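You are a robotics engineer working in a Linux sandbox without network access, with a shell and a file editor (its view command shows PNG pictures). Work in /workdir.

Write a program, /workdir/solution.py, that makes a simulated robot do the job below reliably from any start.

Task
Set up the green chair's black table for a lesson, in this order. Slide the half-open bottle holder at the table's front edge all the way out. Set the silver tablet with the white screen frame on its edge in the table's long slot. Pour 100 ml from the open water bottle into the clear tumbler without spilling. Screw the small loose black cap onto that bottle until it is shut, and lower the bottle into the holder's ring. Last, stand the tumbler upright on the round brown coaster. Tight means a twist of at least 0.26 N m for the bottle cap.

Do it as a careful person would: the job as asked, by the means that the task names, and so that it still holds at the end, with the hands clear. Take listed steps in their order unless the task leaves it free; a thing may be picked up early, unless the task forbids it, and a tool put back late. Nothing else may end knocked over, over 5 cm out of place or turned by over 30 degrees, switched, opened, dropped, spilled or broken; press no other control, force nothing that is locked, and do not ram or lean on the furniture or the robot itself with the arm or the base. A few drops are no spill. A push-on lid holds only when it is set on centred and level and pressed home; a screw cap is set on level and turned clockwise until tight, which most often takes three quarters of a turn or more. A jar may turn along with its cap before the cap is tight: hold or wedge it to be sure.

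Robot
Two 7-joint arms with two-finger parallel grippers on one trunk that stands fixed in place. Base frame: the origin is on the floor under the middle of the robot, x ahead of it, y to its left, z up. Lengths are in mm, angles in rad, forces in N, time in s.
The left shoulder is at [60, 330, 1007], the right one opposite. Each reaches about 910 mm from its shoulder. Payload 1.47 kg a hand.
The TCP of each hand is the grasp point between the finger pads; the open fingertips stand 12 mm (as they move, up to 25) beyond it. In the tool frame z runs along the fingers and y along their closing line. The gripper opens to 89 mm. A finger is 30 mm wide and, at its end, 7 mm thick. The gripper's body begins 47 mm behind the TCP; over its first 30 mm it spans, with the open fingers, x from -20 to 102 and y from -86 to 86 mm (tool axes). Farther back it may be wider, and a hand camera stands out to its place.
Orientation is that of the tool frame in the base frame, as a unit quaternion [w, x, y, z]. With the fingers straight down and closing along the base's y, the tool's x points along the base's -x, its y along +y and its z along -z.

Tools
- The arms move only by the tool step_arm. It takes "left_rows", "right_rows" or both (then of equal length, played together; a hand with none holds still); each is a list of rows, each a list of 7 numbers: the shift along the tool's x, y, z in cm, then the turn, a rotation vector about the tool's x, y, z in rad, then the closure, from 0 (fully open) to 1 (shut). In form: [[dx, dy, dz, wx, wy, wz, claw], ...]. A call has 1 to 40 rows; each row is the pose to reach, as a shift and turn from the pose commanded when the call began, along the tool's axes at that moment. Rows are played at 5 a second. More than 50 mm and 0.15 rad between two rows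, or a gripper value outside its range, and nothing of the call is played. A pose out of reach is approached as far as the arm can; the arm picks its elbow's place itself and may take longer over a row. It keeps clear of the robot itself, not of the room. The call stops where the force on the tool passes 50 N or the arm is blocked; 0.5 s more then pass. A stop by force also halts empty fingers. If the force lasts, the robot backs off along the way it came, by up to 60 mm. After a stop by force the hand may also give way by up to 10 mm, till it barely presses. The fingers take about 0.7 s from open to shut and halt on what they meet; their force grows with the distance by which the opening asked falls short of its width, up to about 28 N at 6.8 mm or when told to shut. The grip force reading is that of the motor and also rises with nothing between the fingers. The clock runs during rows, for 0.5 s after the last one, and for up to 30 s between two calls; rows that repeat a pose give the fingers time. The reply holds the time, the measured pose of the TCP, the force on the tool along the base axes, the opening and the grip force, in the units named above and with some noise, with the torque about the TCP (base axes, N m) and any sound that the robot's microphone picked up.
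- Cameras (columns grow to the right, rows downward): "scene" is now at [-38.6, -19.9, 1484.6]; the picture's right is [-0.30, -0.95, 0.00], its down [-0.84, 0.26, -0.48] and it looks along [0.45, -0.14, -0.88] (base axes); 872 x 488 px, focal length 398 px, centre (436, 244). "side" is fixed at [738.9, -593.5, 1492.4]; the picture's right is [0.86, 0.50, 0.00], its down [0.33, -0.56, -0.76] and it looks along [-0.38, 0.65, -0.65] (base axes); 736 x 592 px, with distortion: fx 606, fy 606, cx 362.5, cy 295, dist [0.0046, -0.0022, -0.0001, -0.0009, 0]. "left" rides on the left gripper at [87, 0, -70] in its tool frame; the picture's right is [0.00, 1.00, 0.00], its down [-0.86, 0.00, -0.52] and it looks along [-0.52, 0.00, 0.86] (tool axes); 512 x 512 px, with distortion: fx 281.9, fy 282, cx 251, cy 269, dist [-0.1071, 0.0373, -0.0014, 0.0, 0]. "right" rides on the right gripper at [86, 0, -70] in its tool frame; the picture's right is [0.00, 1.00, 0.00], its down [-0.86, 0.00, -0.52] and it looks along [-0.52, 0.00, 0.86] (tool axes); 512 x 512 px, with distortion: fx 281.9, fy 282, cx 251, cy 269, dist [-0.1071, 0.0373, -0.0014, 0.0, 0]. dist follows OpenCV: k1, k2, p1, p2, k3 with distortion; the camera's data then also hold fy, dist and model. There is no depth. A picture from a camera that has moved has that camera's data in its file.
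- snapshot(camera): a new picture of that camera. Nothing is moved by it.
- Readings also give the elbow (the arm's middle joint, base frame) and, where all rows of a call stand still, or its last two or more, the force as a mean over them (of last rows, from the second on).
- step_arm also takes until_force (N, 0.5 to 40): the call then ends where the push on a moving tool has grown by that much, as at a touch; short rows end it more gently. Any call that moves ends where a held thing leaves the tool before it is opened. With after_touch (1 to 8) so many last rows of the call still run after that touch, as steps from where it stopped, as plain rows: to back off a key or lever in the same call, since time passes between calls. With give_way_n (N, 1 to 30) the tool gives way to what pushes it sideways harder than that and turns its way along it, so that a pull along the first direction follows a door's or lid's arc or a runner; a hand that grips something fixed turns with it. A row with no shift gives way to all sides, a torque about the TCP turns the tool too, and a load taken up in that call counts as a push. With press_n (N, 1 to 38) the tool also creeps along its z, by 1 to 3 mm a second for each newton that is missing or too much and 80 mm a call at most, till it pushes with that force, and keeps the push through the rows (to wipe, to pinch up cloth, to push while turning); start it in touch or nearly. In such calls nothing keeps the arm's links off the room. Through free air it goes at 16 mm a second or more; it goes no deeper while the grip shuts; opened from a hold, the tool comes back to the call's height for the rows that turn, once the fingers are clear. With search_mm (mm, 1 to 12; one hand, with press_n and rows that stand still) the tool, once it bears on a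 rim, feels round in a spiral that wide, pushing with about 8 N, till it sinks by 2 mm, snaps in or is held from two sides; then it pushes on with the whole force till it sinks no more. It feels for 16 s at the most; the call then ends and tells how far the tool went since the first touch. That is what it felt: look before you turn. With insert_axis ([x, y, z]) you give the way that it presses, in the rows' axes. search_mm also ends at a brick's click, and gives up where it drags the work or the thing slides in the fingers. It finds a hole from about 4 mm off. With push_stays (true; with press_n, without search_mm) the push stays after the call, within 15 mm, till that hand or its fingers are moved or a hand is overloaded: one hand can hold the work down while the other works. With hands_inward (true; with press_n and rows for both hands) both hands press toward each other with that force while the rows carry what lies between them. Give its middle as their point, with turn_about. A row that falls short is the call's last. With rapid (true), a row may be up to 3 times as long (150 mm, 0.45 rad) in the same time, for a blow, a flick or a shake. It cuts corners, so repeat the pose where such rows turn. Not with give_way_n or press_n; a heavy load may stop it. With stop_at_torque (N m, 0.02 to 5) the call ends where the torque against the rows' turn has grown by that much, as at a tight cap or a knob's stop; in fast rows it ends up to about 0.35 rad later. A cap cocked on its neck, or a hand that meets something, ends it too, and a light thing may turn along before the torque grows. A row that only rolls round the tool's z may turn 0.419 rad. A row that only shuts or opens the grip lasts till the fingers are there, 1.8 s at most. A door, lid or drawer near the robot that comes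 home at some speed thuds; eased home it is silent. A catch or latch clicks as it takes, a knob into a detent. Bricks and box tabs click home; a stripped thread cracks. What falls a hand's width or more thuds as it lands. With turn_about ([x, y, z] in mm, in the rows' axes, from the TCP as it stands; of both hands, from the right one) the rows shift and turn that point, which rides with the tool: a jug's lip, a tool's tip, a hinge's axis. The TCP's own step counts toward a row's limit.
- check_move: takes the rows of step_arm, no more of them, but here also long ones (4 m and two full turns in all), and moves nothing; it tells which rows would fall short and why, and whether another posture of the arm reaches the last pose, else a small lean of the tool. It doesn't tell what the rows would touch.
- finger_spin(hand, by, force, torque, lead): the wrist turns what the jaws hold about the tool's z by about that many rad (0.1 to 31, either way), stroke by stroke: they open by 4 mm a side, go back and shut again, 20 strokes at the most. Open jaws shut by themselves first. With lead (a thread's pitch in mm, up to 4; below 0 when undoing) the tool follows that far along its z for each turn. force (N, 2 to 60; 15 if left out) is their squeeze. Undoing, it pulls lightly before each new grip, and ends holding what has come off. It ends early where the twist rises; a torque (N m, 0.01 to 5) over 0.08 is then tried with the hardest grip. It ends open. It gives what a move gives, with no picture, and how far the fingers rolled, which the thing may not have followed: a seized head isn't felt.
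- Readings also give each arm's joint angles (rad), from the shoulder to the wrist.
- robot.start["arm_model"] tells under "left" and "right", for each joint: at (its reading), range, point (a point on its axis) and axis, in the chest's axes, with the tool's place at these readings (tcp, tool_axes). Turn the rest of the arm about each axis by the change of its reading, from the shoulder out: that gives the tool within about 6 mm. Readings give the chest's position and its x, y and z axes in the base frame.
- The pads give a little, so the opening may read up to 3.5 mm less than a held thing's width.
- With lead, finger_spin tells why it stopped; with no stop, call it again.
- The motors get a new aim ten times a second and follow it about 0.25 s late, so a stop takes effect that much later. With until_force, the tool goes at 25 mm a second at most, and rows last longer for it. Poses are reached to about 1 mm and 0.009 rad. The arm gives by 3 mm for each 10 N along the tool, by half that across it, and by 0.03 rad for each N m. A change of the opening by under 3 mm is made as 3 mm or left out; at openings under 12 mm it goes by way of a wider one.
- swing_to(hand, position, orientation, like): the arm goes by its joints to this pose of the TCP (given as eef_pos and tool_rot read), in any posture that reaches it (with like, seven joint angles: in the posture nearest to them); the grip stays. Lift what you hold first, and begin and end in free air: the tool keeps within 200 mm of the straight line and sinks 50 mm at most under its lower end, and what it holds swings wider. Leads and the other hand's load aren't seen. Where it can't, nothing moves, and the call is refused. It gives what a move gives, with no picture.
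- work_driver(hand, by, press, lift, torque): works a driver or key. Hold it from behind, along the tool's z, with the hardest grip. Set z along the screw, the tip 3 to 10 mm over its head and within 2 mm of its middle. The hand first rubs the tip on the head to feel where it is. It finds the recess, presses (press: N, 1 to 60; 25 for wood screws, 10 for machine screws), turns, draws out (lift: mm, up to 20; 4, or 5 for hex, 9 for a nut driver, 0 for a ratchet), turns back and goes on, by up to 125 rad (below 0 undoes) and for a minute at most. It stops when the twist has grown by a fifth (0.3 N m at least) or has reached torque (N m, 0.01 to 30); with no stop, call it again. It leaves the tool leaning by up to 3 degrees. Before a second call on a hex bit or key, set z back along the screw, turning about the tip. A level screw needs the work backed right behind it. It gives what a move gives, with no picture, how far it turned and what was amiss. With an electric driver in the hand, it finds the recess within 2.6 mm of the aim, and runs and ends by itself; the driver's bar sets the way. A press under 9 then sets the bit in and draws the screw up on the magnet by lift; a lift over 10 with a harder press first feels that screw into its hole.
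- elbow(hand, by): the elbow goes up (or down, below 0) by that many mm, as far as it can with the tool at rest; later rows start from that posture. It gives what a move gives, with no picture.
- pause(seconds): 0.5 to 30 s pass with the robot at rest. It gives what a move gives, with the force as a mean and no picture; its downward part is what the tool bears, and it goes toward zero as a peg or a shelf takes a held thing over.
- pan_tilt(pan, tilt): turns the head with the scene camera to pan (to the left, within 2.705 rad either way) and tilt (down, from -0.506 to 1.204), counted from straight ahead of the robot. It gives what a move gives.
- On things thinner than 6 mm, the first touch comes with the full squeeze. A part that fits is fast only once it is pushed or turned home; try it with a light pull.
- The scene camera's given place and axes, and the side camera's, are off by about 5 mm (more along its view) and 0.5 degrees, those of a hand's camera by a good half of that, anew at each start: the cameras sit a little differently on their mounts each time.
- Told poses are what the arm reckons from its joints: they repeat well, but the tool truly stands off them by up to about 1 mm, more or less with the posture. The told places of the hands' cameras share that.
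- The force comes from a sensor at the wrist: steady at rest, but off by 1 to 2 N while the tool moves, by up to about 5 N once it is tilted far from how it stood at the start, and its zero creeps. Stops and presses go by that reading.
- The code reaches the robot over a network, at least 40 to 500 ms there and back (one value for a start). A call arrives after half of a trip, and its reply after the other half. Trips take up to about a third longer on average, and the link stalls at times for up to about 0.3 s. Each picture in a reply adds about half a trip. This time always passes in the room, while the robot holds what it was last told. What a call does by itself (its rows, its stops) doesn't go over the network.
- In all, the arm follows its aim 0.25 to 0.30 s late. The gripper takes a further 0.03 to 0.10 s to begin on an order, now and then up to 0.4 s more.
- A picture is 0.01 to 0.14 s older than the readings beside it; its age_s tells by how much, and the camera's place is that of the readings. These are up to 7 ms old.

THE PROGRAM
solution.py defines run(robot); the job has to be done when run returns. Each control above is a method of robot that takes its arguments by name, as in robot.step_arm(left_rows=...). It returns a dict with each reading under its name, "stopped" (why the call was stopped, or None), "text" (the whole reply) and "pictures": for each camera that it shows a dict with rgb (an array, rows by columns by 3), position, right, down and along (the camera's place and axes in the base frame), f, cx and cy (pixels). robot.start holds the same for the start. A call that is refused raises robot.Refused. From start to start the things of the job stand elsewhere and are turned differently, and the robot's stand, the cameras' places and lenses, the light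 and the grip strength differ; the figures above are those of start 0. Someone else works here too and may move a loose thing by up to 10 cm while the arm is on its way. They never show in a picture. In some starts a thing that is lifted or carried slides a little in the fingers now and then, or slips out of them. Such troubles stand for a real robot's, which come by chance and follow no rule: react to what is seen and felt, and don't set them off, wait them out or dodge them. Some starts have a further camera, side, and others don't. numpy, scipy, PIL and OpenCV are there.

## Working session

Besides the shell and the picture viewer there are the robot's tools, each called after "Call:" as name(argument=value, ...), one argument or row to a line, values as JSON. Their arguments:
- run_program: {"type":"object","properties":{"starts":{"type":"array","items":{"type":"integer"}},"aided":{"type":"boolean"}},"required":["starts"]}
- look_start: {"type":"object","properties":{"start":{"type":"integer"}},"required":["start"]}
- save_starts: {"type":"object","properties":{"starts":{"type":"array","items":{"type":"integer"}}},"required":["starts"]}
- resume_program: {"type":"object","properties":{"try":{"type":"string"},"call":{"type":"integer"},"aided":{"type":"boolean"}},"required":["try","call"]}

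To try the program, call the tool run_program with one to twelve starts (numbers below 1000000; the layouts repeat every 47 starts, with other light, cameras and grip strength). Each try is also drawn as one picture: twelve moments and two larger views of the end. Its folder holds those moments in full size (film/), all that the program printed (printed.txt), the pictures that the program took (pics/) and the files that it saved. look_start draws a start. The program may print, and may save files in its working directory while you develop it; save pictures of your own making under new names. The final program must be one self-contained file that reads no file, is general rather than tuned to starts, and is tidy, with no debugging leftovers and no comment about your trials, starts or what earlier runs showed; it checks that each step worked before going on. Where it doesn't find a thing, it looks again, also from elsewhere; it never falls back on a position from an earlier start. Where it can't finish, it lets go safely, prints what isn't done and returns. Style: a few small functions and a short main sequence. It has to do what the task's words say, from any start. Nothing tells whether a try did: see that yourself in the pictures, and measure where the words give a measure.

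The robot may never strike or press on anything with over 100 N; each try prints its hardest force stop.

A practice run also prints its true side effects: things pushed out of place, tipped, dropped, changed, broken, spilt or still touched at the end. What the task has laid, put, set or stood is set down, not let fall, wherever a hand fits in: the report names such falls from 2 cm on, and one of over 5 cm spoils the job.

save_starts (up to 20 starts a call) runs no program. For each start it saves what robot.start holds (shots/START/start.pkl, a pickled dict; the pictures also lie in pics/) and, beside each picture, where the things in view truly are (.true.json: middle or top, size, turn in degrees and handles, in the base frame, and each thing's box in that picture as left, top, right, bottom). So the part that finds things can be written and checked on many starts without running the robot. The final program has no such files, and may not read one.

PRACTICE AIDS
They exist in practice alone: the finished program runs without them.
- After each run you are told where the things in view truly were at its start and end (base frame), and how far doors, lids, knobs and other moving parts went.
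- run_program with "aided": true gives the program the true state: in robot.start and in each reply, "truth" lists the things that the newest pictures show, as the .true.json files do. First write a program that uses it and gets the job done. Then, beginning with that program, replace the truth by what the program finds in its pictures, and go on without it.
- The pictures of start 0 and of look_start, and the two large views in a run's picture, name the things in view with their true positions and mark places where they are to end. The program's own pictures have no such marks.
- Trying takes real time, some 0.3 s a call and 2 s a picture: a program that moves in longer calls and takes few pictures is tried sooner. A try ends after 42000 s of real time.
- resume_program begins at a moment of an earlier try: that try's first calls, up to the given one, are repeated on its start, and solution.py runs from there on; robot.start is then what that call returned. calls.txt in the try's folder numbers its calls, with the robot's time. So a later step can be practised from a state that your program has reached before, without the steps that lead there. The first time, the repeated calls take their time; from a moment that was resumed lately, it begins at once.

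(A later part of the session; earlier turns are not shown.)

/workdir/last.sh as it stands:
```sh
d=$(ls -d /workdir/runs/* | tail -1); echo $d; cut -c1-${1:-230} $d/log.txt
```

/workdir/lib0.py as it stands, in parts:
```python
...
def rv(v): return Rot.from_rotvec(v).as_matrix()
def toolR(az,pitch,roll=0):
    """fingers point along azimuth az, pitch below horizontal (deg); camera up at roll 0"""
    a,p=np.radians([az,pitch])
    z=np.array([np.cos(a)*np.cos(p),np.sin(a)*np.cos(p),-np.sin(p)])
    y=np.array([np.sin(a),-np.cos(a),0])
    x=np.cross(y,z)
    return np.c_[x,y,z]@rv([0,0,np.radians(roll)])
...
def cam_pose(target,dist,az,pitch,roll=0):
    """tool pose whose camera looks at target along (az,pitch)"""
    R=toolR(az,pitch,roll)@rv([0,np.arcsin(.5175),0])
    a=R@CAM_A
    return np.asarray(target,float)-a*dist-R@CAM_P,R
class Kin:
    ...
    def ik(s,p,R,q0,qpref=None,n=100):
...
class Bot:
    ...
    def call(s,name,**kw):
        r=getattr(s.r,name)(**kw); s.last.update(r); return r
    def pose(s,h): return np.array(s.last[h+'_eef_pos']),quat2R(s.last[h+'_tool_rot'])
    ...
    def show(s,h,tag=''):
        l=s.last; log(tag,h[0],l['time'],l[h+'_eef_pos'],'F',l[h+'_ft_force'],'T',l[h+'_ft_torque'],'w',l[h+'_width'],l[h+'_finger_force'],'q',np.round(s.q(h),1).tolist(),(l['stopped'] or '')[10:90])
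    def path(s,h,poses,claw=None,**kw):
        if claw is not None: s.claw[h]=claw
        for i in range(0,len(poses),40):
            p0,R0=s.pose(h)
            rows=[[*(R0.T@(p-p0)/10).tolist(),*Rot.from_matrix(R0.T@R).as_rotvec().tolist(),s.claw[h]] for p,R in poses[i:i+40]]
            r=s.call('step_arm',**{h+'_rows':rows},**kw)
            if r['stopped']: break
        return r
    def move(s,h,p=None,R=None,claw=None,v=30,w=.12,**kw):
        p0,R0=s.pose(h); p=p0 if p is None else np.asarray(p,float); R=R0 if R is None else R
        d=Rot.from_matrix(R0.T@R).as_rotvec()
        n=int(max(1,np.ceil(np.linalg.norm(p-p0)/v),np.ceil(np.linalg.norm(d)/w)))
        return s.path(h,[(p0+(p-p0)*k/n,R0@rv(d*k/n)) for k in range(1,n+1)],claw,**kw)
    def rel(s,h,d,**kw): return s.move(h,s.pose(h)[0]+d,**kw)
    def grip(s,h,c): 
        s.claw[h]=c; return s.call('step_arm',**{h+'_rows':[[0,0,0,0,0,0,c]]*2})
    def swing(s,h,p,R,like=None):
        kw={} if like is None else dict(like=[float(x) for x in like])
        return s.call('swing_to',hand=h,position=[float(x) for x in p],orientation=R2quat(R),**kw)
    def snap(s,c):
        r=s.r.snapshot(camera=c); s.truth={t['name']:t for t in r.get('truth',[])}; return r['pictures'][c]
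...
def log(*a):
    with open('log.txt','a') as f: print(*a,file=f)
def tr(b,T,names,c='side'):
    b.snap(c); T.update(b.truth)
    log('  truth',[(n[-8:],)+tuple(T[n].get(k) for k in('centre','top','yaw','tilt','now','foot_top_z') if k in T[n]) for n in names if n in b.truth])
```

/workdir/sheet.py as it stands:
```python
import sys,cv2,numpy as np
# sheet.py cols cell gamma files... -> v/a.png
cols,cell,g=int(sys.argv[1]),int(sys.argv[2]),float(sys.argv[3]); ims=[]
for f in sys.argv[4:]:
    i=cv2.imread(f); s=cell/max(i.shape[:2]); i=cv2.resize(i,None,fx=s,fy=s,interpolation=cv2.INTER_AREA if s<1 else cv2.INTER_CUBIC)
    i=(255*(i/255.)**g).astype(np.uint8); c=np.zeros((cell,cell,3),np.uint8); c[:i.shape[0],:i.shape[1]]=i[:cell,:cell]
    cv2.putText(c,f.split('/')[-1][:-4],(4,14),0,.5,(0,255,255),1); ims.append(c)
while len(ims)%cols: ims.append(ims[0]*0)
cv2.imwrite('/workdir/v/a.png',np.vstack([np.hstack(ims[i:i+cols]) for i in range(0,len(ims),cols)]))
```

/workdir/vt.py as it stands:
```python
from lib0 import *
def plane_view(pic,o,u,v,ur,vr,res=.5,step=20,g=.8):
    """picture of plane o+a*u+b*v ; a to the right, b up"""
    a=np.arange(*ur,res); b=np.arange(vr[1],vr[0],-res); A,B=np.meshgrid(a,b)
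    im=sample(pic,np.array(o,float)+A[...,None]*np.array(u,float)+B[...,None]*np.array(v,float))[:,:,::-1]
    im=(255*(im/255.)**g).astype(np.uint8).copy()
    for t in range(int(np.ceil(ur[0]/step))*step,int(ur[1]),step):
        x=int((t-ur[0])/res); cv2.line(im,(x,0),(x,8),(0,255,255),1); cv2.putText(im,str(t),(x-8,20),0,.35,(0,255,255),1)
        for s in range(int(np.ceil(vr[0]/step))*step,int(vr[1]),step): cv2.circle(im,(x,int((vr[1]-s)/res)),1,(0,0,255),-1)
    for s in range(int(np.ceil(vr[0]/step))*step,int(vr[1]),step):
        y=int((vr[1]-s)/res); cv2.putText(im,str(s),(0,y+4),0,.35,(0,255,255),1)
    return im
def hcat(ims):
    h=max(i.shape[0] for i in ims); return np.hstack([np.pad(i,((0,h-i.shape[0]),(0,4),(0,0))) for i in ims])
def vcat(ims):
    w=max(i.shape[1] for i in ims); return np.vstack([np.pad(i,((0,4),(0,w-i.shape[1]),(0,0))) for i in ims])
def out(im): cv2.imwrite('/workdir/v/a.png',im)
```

View /workdir/v/a.png

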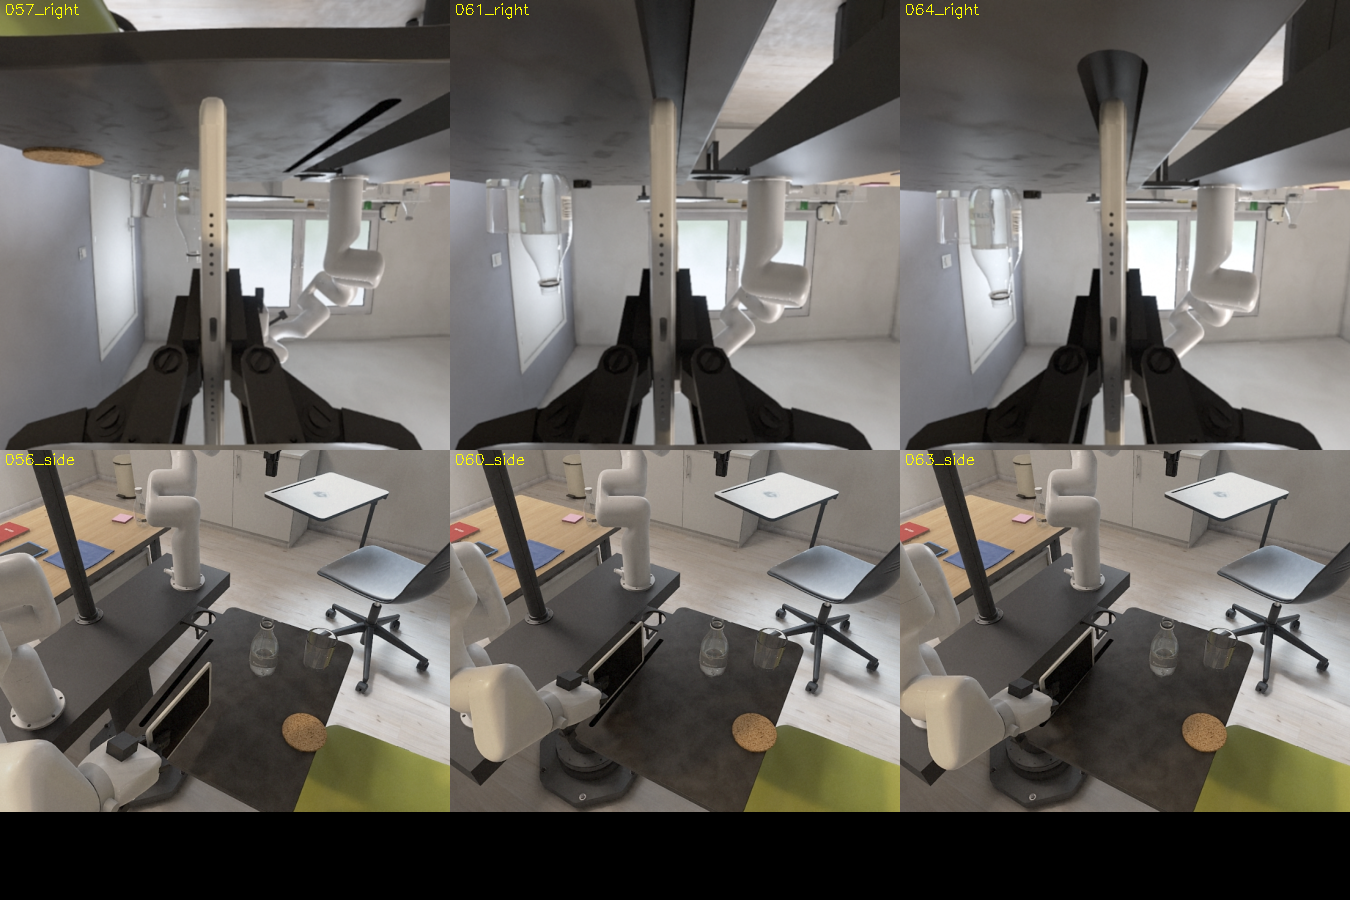

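```bash
cd /workdir; tail -2 runs/008_start0/calls.txt
cat > solution.py <<'EOF'
import sys; sys.path.insert(0,'/workdir')
from lib0 import *
def run(robot):
    b=Bot(robot); T={}
    N=('tablet','green chair tablet slot')
    h='right'; b.claw[h]=1; tr(b,T,N)
    sl=T['green chair tablet slot']; yaw=np.radians(sl['yaw']+90); Z=rv([0,0,yaw])
    p,R=b.pose(h)
    def about(c,w): 
        p,R=b.pose(h); M=rv(w); return c+M@(p-c),M@R
    b.move(h,*about(np.array([p[0],p[1]+180,757]),Z@[.045,0,0]),w=.02); b.show(h); tr(b,T,N)
    for k in range(3):
        b.move(h,*about(np.array([sl['top'][0]+4,p[1],763]),Z@[0,-.09,0]),w=.02); b.show(h)
    tr(b,T,N)
    b.grip(h,.7); b.show(h); tr(b,T,N); b.grip(h,.5);
    b.rel(h,Z@[0,-70,10],v=10); b.show(h); tr(b,T,N)
    b.rel(h,[60,-60,150]); 
    N=('water bottle','tumbler')
    bot=np.array(T['water bottle']['centre']); tum=np.array(T['tumbler']['centre'])
    R=toolR(90,8); p=np.r_[bot[:2],828]; like=np.array([0,.4,0.1,2.2,1.5,1.5,-2.6])
    q,e=b.kin[h].ik(p+[0,-140,120],R,like,like)
    b.swing(h,p+[0,-140,120],R,q); b.show(h)
    b.move(h,p+[0,-140,10],claw=0); b.show(h); b.snap(h)
    b.move(h,p+[0,-70,5]); b.snap(h)
    b.move(h,p,v=10); b.show(h)
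    b.grip(h,1); b.show(h); b.snap(h); tr(b,T,N)
    b.rel(h,[0,0,20],v=5); b.call('pause',seconds=2); b.show(h); log(b.last['right_mean force']); tr(b,T,N)
    P,Rl=cam_pose(np.r_[tum[:2],815],230,-75,25)
    like=np.array([-1.2,1.2,.9,2,.9,1,-2.6]); q,e=b.kin['left'].ik(P+[0,0,100],Rl,like,like)
    b.swing('left',P+[0,0,100],Rl,q); b.move('left',P); b.show('left'); b.snap('left')
    def pour(th):
        M=rv([0,np.radians(th),0]); lip=np.r_[tum[0]-15,tum[1],862+np.interp(th,[0,40,60,80],[95,45,24,13])]
        lip[0]-=np.interp(th,[0,40],[70,0])
        return lip-M@[13,0,174-58],M@R
    b.move(h,*pour(0),v=10); b.path(h,[pour(t) for t in range(2,51,2)]); b.show(h); b.snap('left'); tr(b,T,N)
    for t in range(54,91,4):
        b.path(h,[pour(t-k) for k in(3,2,1,0)]); b.snap('left'); b.call('pause',seconds=2); b.show(h,t); log(b.last['right_mean force']); b.snap('left')
    log(b.truth)
    b.path(h,[pour(t) for t in range(88,-1,-4)]); b.call('pause',seconds=2); b.show(h); log(b.last['right_mean force']); b.snap('left'); b.snap(h)
EOF
```

```text
50 80.8 s snapshot
51 81.3 s snapshot
```

Call:
resume_program(
  try="runs/008_start0",
  call=51,
  aided=true,
)

```text
start 0: the program ran to its end; ended at 198 s after 76 calls; force stops 0; side effects: tablet on the floor; bottle is still touched; tablet was dropped, not set down; picture: runs/009_start0/film.png
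truly, at the start (base frame, mm): green chair bottle holder middle [301.0, 164.0, 759.0], slid to 60.0 (shut 0.0, open 102.0); tablet middle [452.0, -170.0, 775.0], turned -180.0 degrees; green chair tablet slot top [315.0, -85.0, 757.0], turned -89.0 degrees; water bottle middle [489.0, 46.0, 857.0], turned -97.0 degrees; tumbler middle [605.0, 143.0, 816.0], turned 125.0 degrees; green chair bottle holder ring top [276.0, 164.0, 710.0], turned -89.0 degrees; coaster middle [653.0, -83.0, 773.0], turned -95.0 degrees; bottle cap middle [470.0, 150.0, 777.0], turned -90.0 degrees; green chair holder stirrup middle [294.0, 164.0, 724.0], turned to -37.1 degrees (shut -90.0, open 0.0)
truly, at the end (base frame, mm): green chair bottle holder middle [262.0, 154.0, 759.0], slid to 102.0 (shut 0.0, open 102.0); tablet middle [257.0, -184.0, 5.0], turned 180.0 degrees; green chair tablet slot top [323.0, -92.0, 757.0], turned -87.0 degrees; water bottle middle [511.0, 143.0, 868.0], turned -92.0 degrees; tumbler middle [608.0, 142.0, 816.0], turned 126.0 degrees; green chair bottle holder ring top [237.0, 153.0, 710.0], turned -87.0 degrees; coaster middle [661.0, -83.0, 773.0], turned -93.0 degrees; bottle cap middle [436.0, 150.0, 778.0], turned -82.0 degrees; green chair table bracket middle [600.0, 156.0, 741.0], turned to 1.4 degrees (shut 0.0, open -100.0); green chair table middle [505.0, -24.0, 761.0], turned to -0.0 degrees (shut 0.0, open 268.0); green chair holder stirrup middle [237.0, 153.0, 718.0], turned to -0.0 degrees (shut -90.0, open 0.0)
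truly, parts that move: green chair bottle holder slides from 0 (shut) to 102 (open) mm: 60 at the start, 60 to 102 on the way, 102 at the end; green chair holder stirrup turns from -90 (shut) to 0 (open) degrees: -37.1 at the start, -37.1 to -0 on the way, -0 at the end; green chair table turns from 0 (shut) to 268 (open) degrees: -0 at the start, -0 to -0 on the way, -0 at the end; green chair table bracket turns from 0 (shut) to -100 (open) degrees: 1.4 at the start, 1.4 to 1.4 on the way, 1.4 at the end
```

```bash
cd /workdir; sh last.sh;  d=$(ls -d runs/* | tail -1); python3 sheet.py 5 380 0.8 $(ls $d/pics/*right.png | tail -4) $(ls $d/pics/*left.png | tail -23 | head -22 | sed -n '2,22p')
```

```text
/workdir/runs/009_start0
  truth [('tablet', [321.0, -127.0, 826.0], 73.0, 90, [757.0, 895.0]), ('let slot', [320.0, -88.0, 757.0], -88.0)]
 r 84.2 [325.9, -211.5, 838.9] F [-0.4, 1.8, 20.2] T [0.12, 0.1, 0.1] w 7.3 28.4 q [-0.4, 0.1, 0.1, 2.7, 1.1, 1.3, 0.3] 
  truth [('tablet', [323.0, -130.0, 826.0], -135.0, 90, [757.0, 895.0]), ('let slot', [322.0, -91.0, 757.0], -87.0)]
 r 86.5 [319.1, -212.1, 838.7] F [-1.6, 0.5, 20.4] T [0.22, 0.05, 0.03] w 7.3 28.2 q [-0.4, 0.1, 0.1, 2.8, 1.1, 1.3, 0.2] 
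 r 88.3 [311.6, -212.8, 837.7] F [-2.7, -1.4, 19.7] T [0.4, 0.01, 0.12] w 7.3 27.6 q [-0.4, 0.0, 0.1, 2.8, 1.1, 1.3, 0.1] 
 r 90.2 [304.6, -213.1, 836.3] F [-2.7, -0.7, 19.4] T [0.32, -0.19, 0.16] w 7.6 27.7 q [-0.4, 0.0, 0.0, 2.8, 1.2, 1.3, -0.0] 
  truth [('tablet', [305.0, -132.0, 823.0], -178.0, 90, [756.0, 891.0]), ('let slot', [323.0, -92.0, 757.0], -87.0)]
 r 93.0 [304.5, -213.1, 836.3] F [-0.6, 0.4, -0.6] T [0.03, -0.01, 0.01] w 26.3 0.5 q [-0.4, 0.0, 0.0, 2.8, 1.2, 1.3, -0.0] 
  truth [('tablet', [298.0, -132.0, 821.0], -177.0, 90, [756.0, 886.0]), ('let slot', [323.0, -92.0, 757.0], -87.0)]
 r 97.4 [305.8, -281.6, 841.8] F [-0.6, 0.6, -1.1] T [0.02, -0.02, 0.03] w 44.5 0.4 q [-0.5, 0.1, -0.1, 2.7, 0.9, 1.4, 0.0] 
  truth [('tablet', [294.0, -155.0, 818.0], -177.0, 90, [755.0, 880.0]), ('let slot', [323.0, -92.0, 757.0], -87.0)]
 r 104.2 [495.1, -97.4, 947.9] F [-0.1, 0.1, -0.5] T [0.07, 0.01, 0.0] w 44.5 0.1 q [-0.1, 0.3, 0.1, 2.2, 1.5, 1.4, -2.5] 
 r 105.9 [495.2, -98.7, 837.8] F [0.2, 0.2, -0.2] T [0.03, 0.01, 0.04] w 88.8 0.1 q [-0.1, 0.6, 0.1, 2.2, 1.5, 1.4, -2.7] 
 r 110.7 [494.7, 41.6, 829.1] F [-0.1, -0.1, -0.5] T [0.07, 0.0, -0.02] w 88.8 0.1 q [0.1, 0.6, 0.2, 2.1, 1.7, 1.2, -2.7] 
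 r 112.5 [494.7, 41.8, 828.9] F [-0.4, -0.5, -0.5] T [0.08, 0.0, -0.03] w 63.3 25.0 q [0.1, 0.6, 0.2, 2.1, 1.7, 1.2, -2.7] 
  truth [('r bottle', [496.0, 44.0, 857.0], -97.0, 0, [770.0, 944.0]), ('tumbler', [608.0, 142.0, 816.0], 126.0, 0, [770.0, 862.0])]
 r 118.0 [494.9, 41.7, 848.6] F [0.1, 0.0, -3.5] T [0.08, 0.0, 0.02] w 63.3 25.0 q [0.1, 0.6, 0.2, 2.1, 1.7, 1.2, -2.7] 
[0.01, -0.04, -3.42]
  truth [('r bottle', [497.0, 44.0, 877.0], -97.0, 0, [789.0, 964.0]), ('tumbler', [608.0, 142.0, 816.0], 126.0, 0, [770.0, 862.0])]
 l 123.8 [575.2, 267.0, 833.4] F [0.0, 0.4, -0.4] T [-0.03, 0.02, 0.01] w 0.0 19.1 q [-1.2, 1.2, 0.9, 2.0, 0.9, 1.1, -2.5] 
 r 133.2 [495.0, 141.6, 832.0] F [0.1, 0.1, -3.2] T [0.03, -0.01, 0.03] w 62.4 23.7 q [0.2, 0.8, 0.3, 1.8, 1.7, 1.1, -1.8] 
  truth [('r bottle', [518.0, 143.0, 850.0], -91.0, 50, [767.0, 933.0]), ('tumbler', [608.0, 142.0, 816.0], 126.0, 0, [770.0, 862.0])]
54 r 139.1 [491.8, 142.4, 835.1] F [0.2, 0.1, -3.3] T [0.06, 0.0, 0.04] w 62.4 23.7 q [0.2, 0.8, 0.3, 1.8, 1.7, 1.1, -1.7] 
[0.28, 0.16, -3.37]
58 r 144.8 [487.8, 142.2, 837.6] F [0.2, 0.1, -3.3] T [0.06, 0.0, 0.04] w 62.4 24.0 q [0.2, 0.8, 0.3, 1.8, 1.7, 1.1, -1.7] 
[0.25, 0.14, -3.3]
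62 r 150.2 [484.4, 141.9, 841.8] F [0.4, 0.2, -3.3] T [0.05, 0.0, 0.06] w 62.4 23.7 q [0.2, 0.8, 0.3, 1.9, 1.7, 1.1, -1.6] 
[0.2, 0.12, -3.33]
66 r 155.5 [482.0, 141.6, 847.3] F [0.2, 0.4, -3.2] T [0.04, 0.0, 0.04] w 62.4 24.0 q [0.2, 0.8, 0.3, 1.9, 1.7, 1.2, -1.5] 
[0.02, 0.22, -3.2]
70 r 161.1 [479.3, 142.1, 853.6] F [0.4, 0.2, -3.2] T [0.03, 0.0, 0.08] w 62.4 23.4 q [0.2, 0.8, 0.3, 1.9, 1.7, 1.2, -1.4] 
[0.36, 0.18, -3.2]
74 r 166.5 [477.9, 142.0, 858.4] F [0.5, 0.3, -3.3] T [0.05, 0.01, 0.09] w 62.4 23.2 q [0.2, 0.8, 0.3, 1.9, 1.7, 1.2, -1.4] 
[0.47, 0.39, -3.33]
78 r 171.9 [476.8, 142.3, 864.9] F [0.4, 0.4, -3.1] T [0.02, 0.01, 0.08] w 62.4 23.8 q [0.2, 0.7, 0.4, 1.9, 1.7, 1.2, -1.3] 
[0.42, 0.49, -3.16]
82 r 177.4 [476.1, 141.6, 871.7] F [0.4, 0.2, -3.2] T [0.08, 0.02, 0.07] w 62.4 23.1 q [0.2, 0.7, 0.4, 1.9, 1.7, 1.2, -1.2] 
[0.2, 0.1, -3.1]
86 r 182.8 [476.0, 141.5, 879.6] F [0.3, 0.2, -2.6] T [0.07, 0.03, 0.06] w 62.4 23.5 q [0.2, 0.7, 0.4, 1.9, 1.7, 1.2, -1.2] 
[0.26, 0.24, -2.76]
90 r 188.3 [477.6, 142.7, 888.6] F [0.3, 0.1, -2.1] T [0.07, 0.03, 0.04] w 62.4 23.4 q [0.2, 0.7, 0.4, 1.9, 1.7, 1.2, -1.1] 
[0.2, 0.16, -2.2]
{'green chair bottle holder': {'name': 'green chair bottle holder', 'centre': [262.0, 154.0, 759.0], 'handles': [[196.0, 151.0, 751.0]], 'moves': 'slides', 'axis': [-1.0, -0.05, 0.0], 'now': 102.0, 'shut_open': [0.0, 102.0]}, 'tab
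 r 197.0 [509.7, 141.7, 840.9] F [0.2, 0.3, -2.0] T [0.06, 0.02, 0.04] w 62.4 23.1 q [0.3, 0.7, 0.3, 1.9, 1.9, 1.0, -2.7] 
[0.22, 0.29, -1.92]
```

View /workdir/v/a.png

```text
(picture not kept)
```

```bash
cd /workdir
d=runs/009_start0; ls $d/film $d/pics | tr '\n' ' ' | cut -c1-1500; grep -n "" $d/calls.txt | sed -n 50,72p | tr '\n' ';'
```

```text
runs/009_start0/film: 00_36s.png 01_50s.png 02_62s.png 03_77s.png 04_88s.png 05_100s.png 06_106s.png 07_122s.png 08_141s.png 09_161s.png 10_183s.png 11_198s.png  runs/009_start0/pics: 066_right.json 066_right.png 068_side.json 068_side.png 070_side.json 070_side.png 075_side.json 075_side.png 077_side.json 077_side.png 081_side.json 081_side.png 087_right.json 087_right.png 089_right.json 089_right.png 093_right.json 093_right.png 094_side.json 094_side.png 097_side.json 097_side.png 101_left.json 101_left.png 105_left.json 105_left.png 106_side.json 106_side.png 108_left.json 108_left.png 110_left.json 110_left.png 113_left.json 113_left.png 115_left.json 115_left.png 117_left.json 117_left.png 120_left.json 120_left.png 122_left.json 122_left.png 124_left.json 124_left.png 126_left.json 126_left.png 129_left.json 129_left.png 131_left.json 131_left.png 133_left.json 133_left.png 135_left.json 135_left.png 138_left.json 138_left.png 140_left.json 140_left.png 142_left.json 142_left.png 144_left.json 144_left.png 147_left.json 147_left.png 149_left.json 149_left.png 151_left.json 151_left.png 155_left.json 155_left.png 156_right.json 156_right.png 
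50:50 81.5 s snapshot;51:51 82.0 s snapshot;52:52 82.5 s snapshot;53:53 84.2 s step_arm;54:54 84.5 s snapshot;55:55 86.5 s step_arm;56:56 88.3 s step_arm;57:57 90.2 s step_arm;58:58 90.5 s snapshot;59:59 93.0 s step_arm;60:60 93.3 s snapshot;61:61 94.9 s step_arm;62:62 97.4 s step_arm;63:63 97.7 s snapshot;64:64 99.9 s step_arm;65:65 104.2 s swing_to;66:66 105.9 s step_arm;67:67 106.2 s snapshot;68:68 107.8 s step_arm;69:69 108.2 s snapshot;70:70 110.7 s step_arm;71:71 112.5 s step_arm;72:72 112.8 s snapshot;
```

```bash
cd /workdir; python3 -c "
from vt import *
d='runs/009_start0/'
ims=[cv2.resize(cv2.imread(d+'pics/%s_side.png'%n)[220:560,130:470],None,fx=1.4,fy=1.4) for n in ('075','077','081')]
f=cv2.imread(d+'film/05_100s.png')
out((255*(hcat(ims+[cv2.resize(f,None,fx=.6,fy=.6)])/255.)**.7).astype(np.uint8))"
```

```text
(no output)
```

View /workdir/v/a.png

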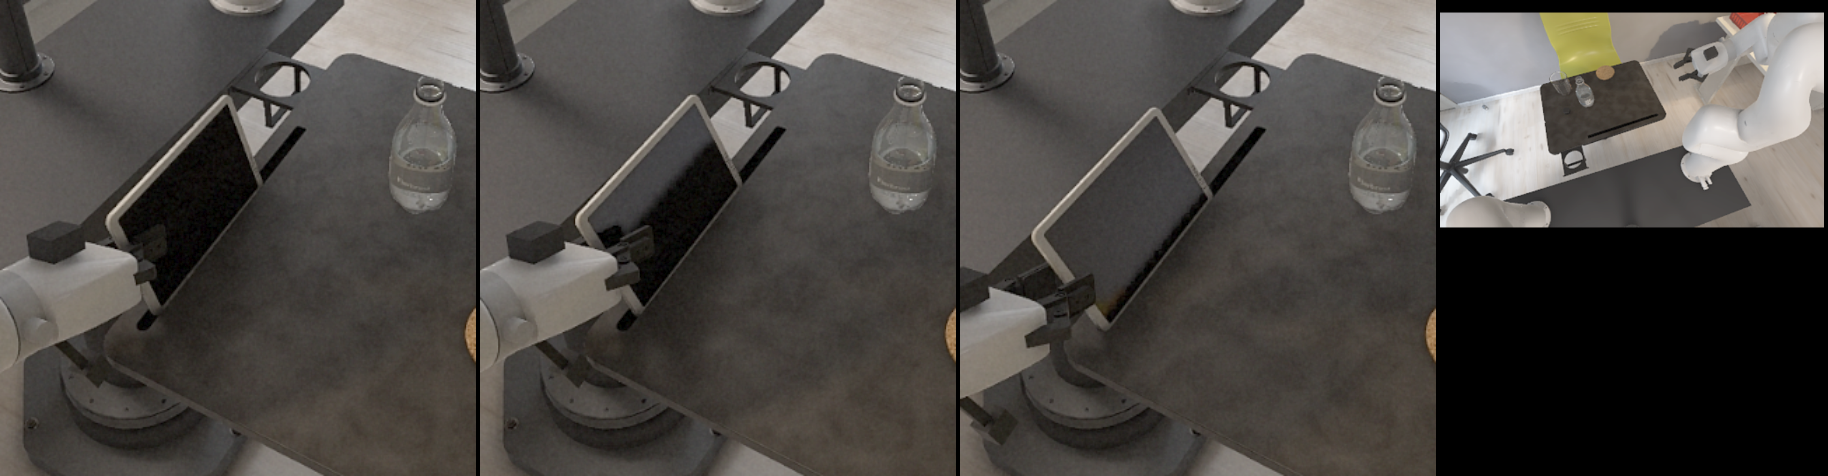

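```bash
cd /workdir; cat > solution.py <<'EOF'
import sys; sys.path.insert(0,'/workdir')
from lib0 import *
def run(robot):
    b=Bot(robot); T={}
    N=('tablet','green chair tablet slot')
    b.last.update(robot.pause(seconds=.5))
    h='right'; b.claw[h]=.7; tr(b,T,N)
    sl=T['green chair tablet slot']; yaw=np.radians(sl['yaw']+90); Z=rv([0,0,yaw])
    p,R=b.pose(h)
    def about(c,w): 
        p,R=b.pose(h); M=rv(w); return c+M@(p-c),M@R
    for k in range(7):
        b.move(h,*about(np.array([sl['top'][0]+2,p[1],763]),Z@[0,-.06,0]),w=.015); b.call('pause',seconds=1); log(b.last['right_mean force']); b.show(h); tr(b,T,N)
        if k in(2,4): b.snap(h)
EOF
```

```text
(no output)
```

Call:
resume_program(
  try="runs/009_start0",
  call=59,
  aided=true,
)

```text
start 0: the program ran to its end; ended at 124 s after 25 calls; force stops 0; side effects: tablet is still touched; picture: runs/010_start0/film.png
truly, at the start (base frame, mm): green chair bottle holder middle [301.0, 164.0, 759.0], slid to 60.0 (shut 0.0, open 102.0); tablet middle [452.0, -170.0, 775.0], turned -180.0 degrees; green chair tablet slot top [315.0, -85.0, 757.0], turned -89.0 degrees; water bottle middle [489.0, 46.0, 857.0], turned -97.0 degrees; tumbler middle [605.0, 143.0, 816.0], turned 125.0 degrees; green chair bottle holder ring top [276.0, 164.0, 710.0], turned -89.0 degrees; coaster middle [653.0, -83.0, 773.0], turned -95.0 degrees; bottle cap middle [470.0, 150.0, 777.0], turned -90.0 degrees; green chair holder stirrup middle [294.0, 164.0, 724.0], turned to -37.1 degrees (shut -90.0, open 0.0)
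truly, at the end (base frame, mm): green chair bottle holder middle [261.0, 155.0, 759.0], slid to 102.0 (shut 0.0, open 102.0); tablet middle [287.0, -132.0, 814.0], turned -177.0 degrees; green chair tablet slot top [322.0, -92.0, 757.0], turned -87.0 degrees; water bottle middle [494.0, 43.0, 857.0], turned -96.0 degrees; tumbler middle [608.0, 142.0, 816.0], turned 126.0 degrees; green chair bottle holder ring top [237.0, 154.0, 710.0], turned -87.0 degrees; coaster middle [661.0, -83.0, 773.0], turned -94.0 degrees; green chair table middle [504.0, -24.0, 761.0], turned to -0.0 degrees (shut 0.0, open 268.0); green chair holder stirrup middle [237.0, 154.0, 718.0], turned to -0.0 degrees (shut -90.0, open 0.0); bottle cap middle [473.0, 146.0, 777.0], turned -89.0 degrees
truly, parts that move: green chair bottle holder slides from 0 (shut) to 102 (open) mm: 60 at the start, 60 to 102 on the way, 102 at the end; green chair holder stirrup turns from -90 (shut) to 0 (open) degrees: -37.1 at the start, -37.1 to -0 on the way, -0 at the end; green chair table turns from 0 (shut) to 268 (open) degrees: -0 at the start, -0 to -0 on the way, -0 at the end
```

```bash
cd /workdir; sh last.sh 130;  d=$(ls -d runs/* | tail -1); python3 sheet.py 2 600 0.7 $(ls $d/pics/*right.png | tail -2)
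```

```text
/workdir/runs/010_start0
  truth [('tablet', [298.0, -132.0, 821.0], -177.0, 90, [756.0, 886.0]), ('let slot', [323.0, -92.0, 757.0], -87.0)]
[-0.92, 0.39, -0.24]
 r 98.5 [299.1, -212.5, 828.8] F [-1.1, 0.4, -0.3] T [0.0, -0.02, -0.01] w 26.3 0.8 q [-0.4, 0.0, 0.0, 2.9, 1.2, 1.3, -0.1] 
  truth [('tablet', [293.0, -133.0, 818.0], -177.0, 90, [755.0, 881.0]), ('let slot', [323.0, -92.0, 757.0], -87.0)]
[-0.84, 0.38, -0.91]
 r 102.4 [295.6, -212.4, 827.3] F [-0.8, 0.3, -1.0] T [0.06, -0.01, 0.02] w 26.3 0.7 q [-0.4, 0.0, 0.0, 2.9, 1.2, 1.3, -0.2] 
  truth [('tablet', [291.0, -133.0, 816.0], -177.0, 90, [755.0, 877.0]), ('let slot', [323.0, -92.0, 757.0], -87.0)]
[0.05, -0.03, -0.24]
 r 106.3 [292.0, -212.3, 825.6] F [0.0, -0.1, -0.2] T [0.04, 0.0, 0.01] w 26.0 0.0 q [-0.4, 0.0, 0.0, 2.9, 1.2, 1.3, -0.3] 
  truth [('tablet', [289.0, -133.0, 815.0], -177.0, 90, [755.0, 875.0]), ('let slot', [323.0, -92.0, 757.0], -87.0)]
[0.14, 0.02, -0.39]
 r 110.8 [288.0, -212.8, 823.1] F [0.2, 0.1, -0.4] T [0.05, 0.01, 0.02] w 26.0 0.0 q [-0.5, 0.0, 0.0, 2.9, 1.2, 1.3, -0.4] 
  truth [('tablet', [289.0, -133.0, 815.0], -177.0, 90, [755.0, 875.0]), ('let slot', [323.0, -92.0, 757.0], -87.0)]
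[-0.18, 0.11, -0.15]
 r 114.8 [284.5, -213.2, 820.7] F [-0.2, 0.3, -0.1] T [0.02, -0.01, -0.04] w 26.0 0.1 q [-0.5, 0.0, 0.0, 2.9, 1.2, 1.3, -0.4] 
  truth [('tablet', [289.0, -133.0, 815.0], -177.0, 90, [755.0, 875.0]), ('let slot', [323.0, -92.0, 757.0], -87.0)]
[0.1, 0.14, -0.18]
 r 119.2 [281.3, -213.3, 818.5] F [0.1, 0.1, -0.1] T [0.02, 0.01, 0.01] w 26.0 0.1 q [-0.5, 0.1, -0.0, 2.9, 1.2, 1.3, -0.5] 
  truth [('tablet', [289.0, -133.0, 815.0], -177.0, 90, [755.0, 875.0]), ('let slot', [323.0, -92.0, 757.0], -87.0)]
[2.56, 1.36, 4.31]
 r 123.3 [279.4, -213.2, 816.2] F [2.2, 1.2, 3.9] T [-0.02, 0.06, 0.04] w 26.9 2.0 q [-0.5, 0.1, -0.0, 3.0, 1.3, 1.3, -0.6] 
  truth [('tablet', [287.0, -132.0, 814.0], -177.0, 90, [756.0, 873.0]), ('let slot', [322.0, -92.0, 757.0], -87.0)]
```

View /workdir/v/a.png

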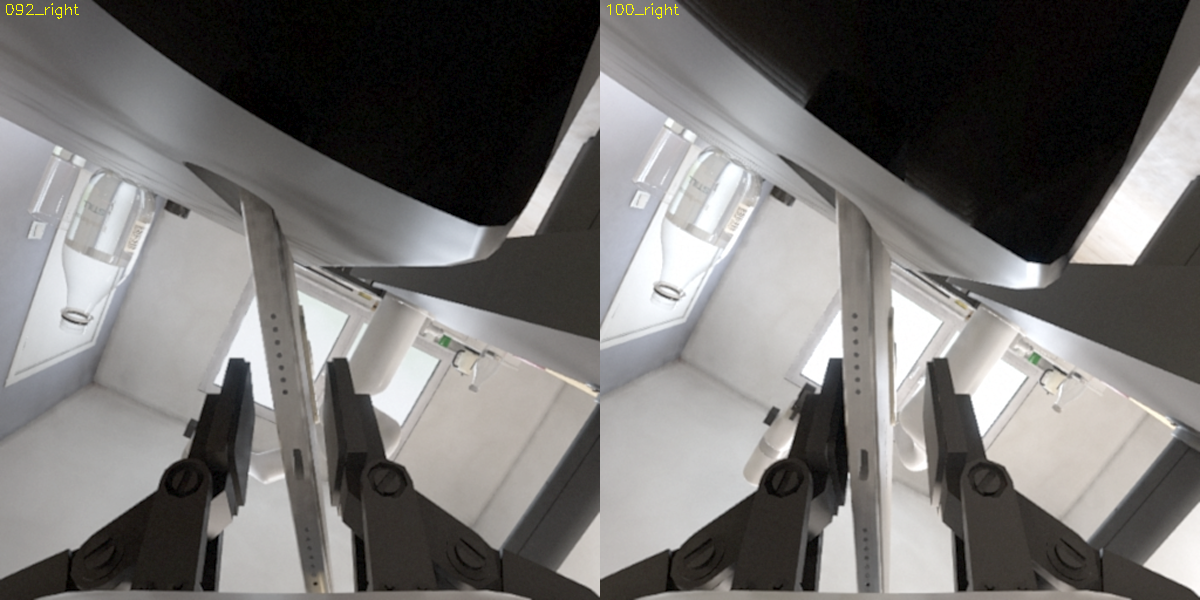

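```bash
cd /workdir
cat > solution.py <<'EOF'
import sys; sys.path.insert(0,'/workdir')
from lib0 import *
def run(robot):
    b=Bot(robot); T={}
    N=('tablet','green chair tablet slot')
    b.last.update(robot.pause(seconds=.5))
    h='right'; b.claw[h]=1; tr(b,T,N); b.show(h)
    sl=T['green chair tablet slot']; yaw=np.radians(sl['yaw']+90); Z=rv([0,0,yaw])
    p,R=b.pose(h)
    def about(c,w): 
        p,R=b.pose(h); M=rv(w); return c+M@(p-c),M@R
    b.rel(h,[0,0,3]); b.show(h)
    b.rel(h,[-5,0,0],v=1,until_force=2); b.show(h); tr(b,T,N)
    b.rel(h,[0,0,-8],v=1,until_force=5); b.show(h); tr(b,T,N); b.snap(h)
    b.move(h,*about(np.array([sl['top'][0]-5,p[1],770]),Z@[0,-.07,0]),w=.015); b.show(h); tr(b,T,N)
    b.grip(h,.82); b.show(h); tr(b,T,N); b.snap(h)
    b.grip(h,.65); b.show(h); tr(b,T,N); b.snap(h)
    for k in range(3):
        b.call('pause',seconds=15); tr(b,T,N)
    b.snap(h)
    b.grip(h,0)
    for k in range(5):
        b.rel(h,[-4 if k else -42,0,0],v=3); b.show(h); tr(b,T,N)
    b.snap(h)
EOF
```

```text
(no output)
```

Call:
resume_program(
  try="runs/009_start0",
  call=52,
  aided=true,
)

```text
start 0: the program ran to its end; ended at 162 s after 35 calls; force stops 0; side effects: none; picture: runs/011_start0/film.png
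truly, at the start (base frame, mm): green chair bottle holder middle [301.0, 164.0, 759.0], slid to 60.0 (shut 0.0, open 102.0); tablet middle [452.0, -170.0, 775.0], turned -180.0 degrees; green chair tablet slot top [315.0, -85.0, 757.0], turned -89.0 degrees; water bottle middle [489.0, 46.0, 857.0], turned -97.0 degrees; tumbler middle [605.0, 143.0, 816.0], turned 125.0 degrees; green chair bottle holder ring top [276.0, 164.0, 710.0], turned -89.0 degrees; coaster middle [653.0, -83.0, 773.0], turned -95.0 degrees; bottle cap middle [470.0, 150.0, 777.0], turned -90.0 degrees; green chair holder stirrup middle [294.0, 164.0, 724.0], turned to -37.1 degrees (shut -90.0, open 0.0)
truly, at the end (base frame, mm): green chair bottle holder middle [262.0, 159.0, 759.0], slid to 102.0 (shut 0.0, open 102.0); tablet middle [287.0, -129.0, 815.0], turned -178.0 degrees; green chair tablet slot top [320.0, -88.0, 757.0], turned -88.0 degrees; water bottle middle [493.0, 45.0, 857.0], turned -97.0 degrees; tumbler middle [608.0, 143.0, 816.0], turned 126.0 degrees; green chair bottle holder ring top [237.0, 158.0, 710.0], turned -88.0 degrees; coaster middle [659.0, -82.0, 773.0], turned -94.0 degrees; green chair table middle [503.0, -22.0, 761.0], turned to -0.0 degrees (shut 0.0, open 268.0); green chair holder stirrup middle [237.0, 158.0, 718.0], turned to -0.0 degrees (shut -90.0, open 0.0); bottle cap middle [473.0, 149.0, 777.0], turned -89.0 degrees
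truly, parts that move: green chair bottle holder slides from 0 (shut) to 102 (open) mm: 60 at the start, 60 to 102 on the way, 102 at the end; green chair holder stirrup turns from -90 (shut) to 0 (open) degrees: -37.1 at the start, -37.1 to -0 on the way, -0 at the end; green chair table turns from 0 (shut) to 268 (open) degrees: -0 at the start, -0 to -0 on the way, -0 at the end
```

```bash
cd /workdir; sh last.sh 110;  d=$(ls -d runs/* | tail -1); python3 sheet.py 5 380 0.7 $(ls $d/pics/*right.png | tail -5)
```

```text
/workdir/runs/011_start0
  truth [('tablet', [321.0, -127.0, 826.0], 78.0, 90, [757.0, 895.0]), ('let slot', [320.0, -88.0, 757.0], -88
 r 84.0 [323.8, -207.6, 841.0] F [0.3, 0.1, -3.3] T [-0.16, 0.02, 0.05] w 7.3 28.1 q [-0.4, 0.0, 0.1, 2.8, 1.1
 r 85.6 [323.9, -207.7, 843.1] F [0.2, 0.3, -3.9] T [-0.21, 0.01, 0.03] w 7.3 27.7 q [-0.4, -0.0, 0.1, 2.8, 1.
 r 88.1 [319.6, -208.3, 843.8] F [1.2, -0.1, -3.8] T [-0.23, -0.05, 0.07] w 7.3 27.9 q [-0.4, -0.0, 0.1, 2.8, 
  truth [('tablet', [317.0, -127.0, 829.0], 136.0, 90, [760.0, 898.0]), ('let slot', [320.0, -88.0, 757.0], -8
 r 90.7 [319.4, -207.7, 840.9] F [0.2, 0.2, -0.9] T [-0.1, 0.02, 0.04] w 7.3 27.8 q [-0.4, -0.0, 0.1, 2.8, 1.1
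  truth [('tablet', [317.0, -127.0, 826.0], -95.0, 90, [757.0, 895.0]), ('let slot', [320.0, -88.0, 757.0], -8
 r 93.6 [314.5, -208.5, 840.8] F [0.4, -0.8, -0.5] T [-0.11, -0.01, 0.05] w 7.3 28.0 q [-0.4, -0.0, 0.1, 2.8, 
  truth [('tablet', [313.0, -127.0, 826.0], -178.0, 90, [757.0, 895.0]), ('let slot', [320.0, -88.0, 757.0], -
 r 95.6 [314.4, -208.3, 840.8] F [0.0, 0.2, -0.4] T [0.05, 0.02, 0.04] w 16.5 0.3 q [-0.4, -0.0, 0.1, 2.8, 1.1
  truth [('tablet', [309.0, -127.0, 825.0], -178.0, 90, [756.0, 895.0]), ('let slot', [320.0, -88.0, 757.0], -
 r 98.1 [314.3, -208.3, 840.7] F [0.1, 0.1, -0.7] T [0.07, 0.02, 0.06] w 31.1 0.5 q [-0.4, -0.0, 0.1, 2.8, 1.1
  truth [('tablet', [305.0, -128.0, 825.0], -178.0, 90, [756.0, 893.0]), ('let slot', [320.0, -88.0, 757.0], -
  truth [('tablet', [305.0, -128.0, 825.0], -178.0, 90, [756.0, 893.0]), ('let slot', [320.0, -88.0, 757.0], -
  truth [('tablet', [305.0, -128.0, 825.0], -178.0, 90, [756.0, 893.0]), ('let slot', [320.0, -88.0, 757.0], -
  truth [('tablet', [305.0, -128.0, 825.0], -178.0, 90, [756.0, 893.0]), ('let slot', [320.0, -88.0, 757.0], -
 r 153.9 [272.6, -208.0, 841.0] F [0.4, 0.1, -0.4] T [0.06, 0.03, 0.07] w 88.8 0.0 q [-0.4, -0.1, 0.0, 2.9, 1.
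  truth [('tablet', [287.0, -129.0, 815.0], -178.0, 90, [755.0, 875.0]), ('let slot', [320.0, -88.0, 757.0], -
 r 155.6 [268.6, -208.4, 840.6] F [0.3, 0.1, 0.0] T [0.01, 0.02, 0.05] w 88.8 0.0 q [-0.4, -0.2, 0.0, 2.9, 1.1
  truth [('tablet', [287.0, -129.0, 815.0], -178.0, 90, [755.0, 875.0]), ('let slot', [320.0, -88.0, 757.0], -
 r 157.3 [264.2, -208.6, 841.0] F [0.4, 0.2, 0.0] T [0.01, 0.03, 0.06] w 88.8 0.1 q [-0.4, -0.2, 0.0, 3.0, 1.1
  truth [('tablet', [287.0, -129.0, 815.0], -178.0, 90, [755.0, 875.0]), ('let slot', [320.0, -88.0, 757.0], -
 r 159.1 [260.1, -208.1, 840.5] F [0.2, 0.4, -0.2] T [0.01, 0.02, 0.03] w 88.8 0.0 q [-0.4, -0.2, 0.0, 3.0, 1.
  truth [('tablet', [287.0, -129.0, 815.0], -178.0, 90, [755.0, 875.0]), ('let slot', [320.0, -88.0, 757.0], -
 r 160.8 [256.4, -208.2, 840.9] F [0.2, 0.0, -0.1] T [0.03, 0.02, 0.04] w 88.8 0.1 q [-0.4, -0.2, 0.0, 3.0, 1.
  truth [('tablet', [287.0, -129.0, 815.0], -178.0, 90, [755.0, 875.0]), ('let slot', [320.0, -88.0, 757.0], -
```

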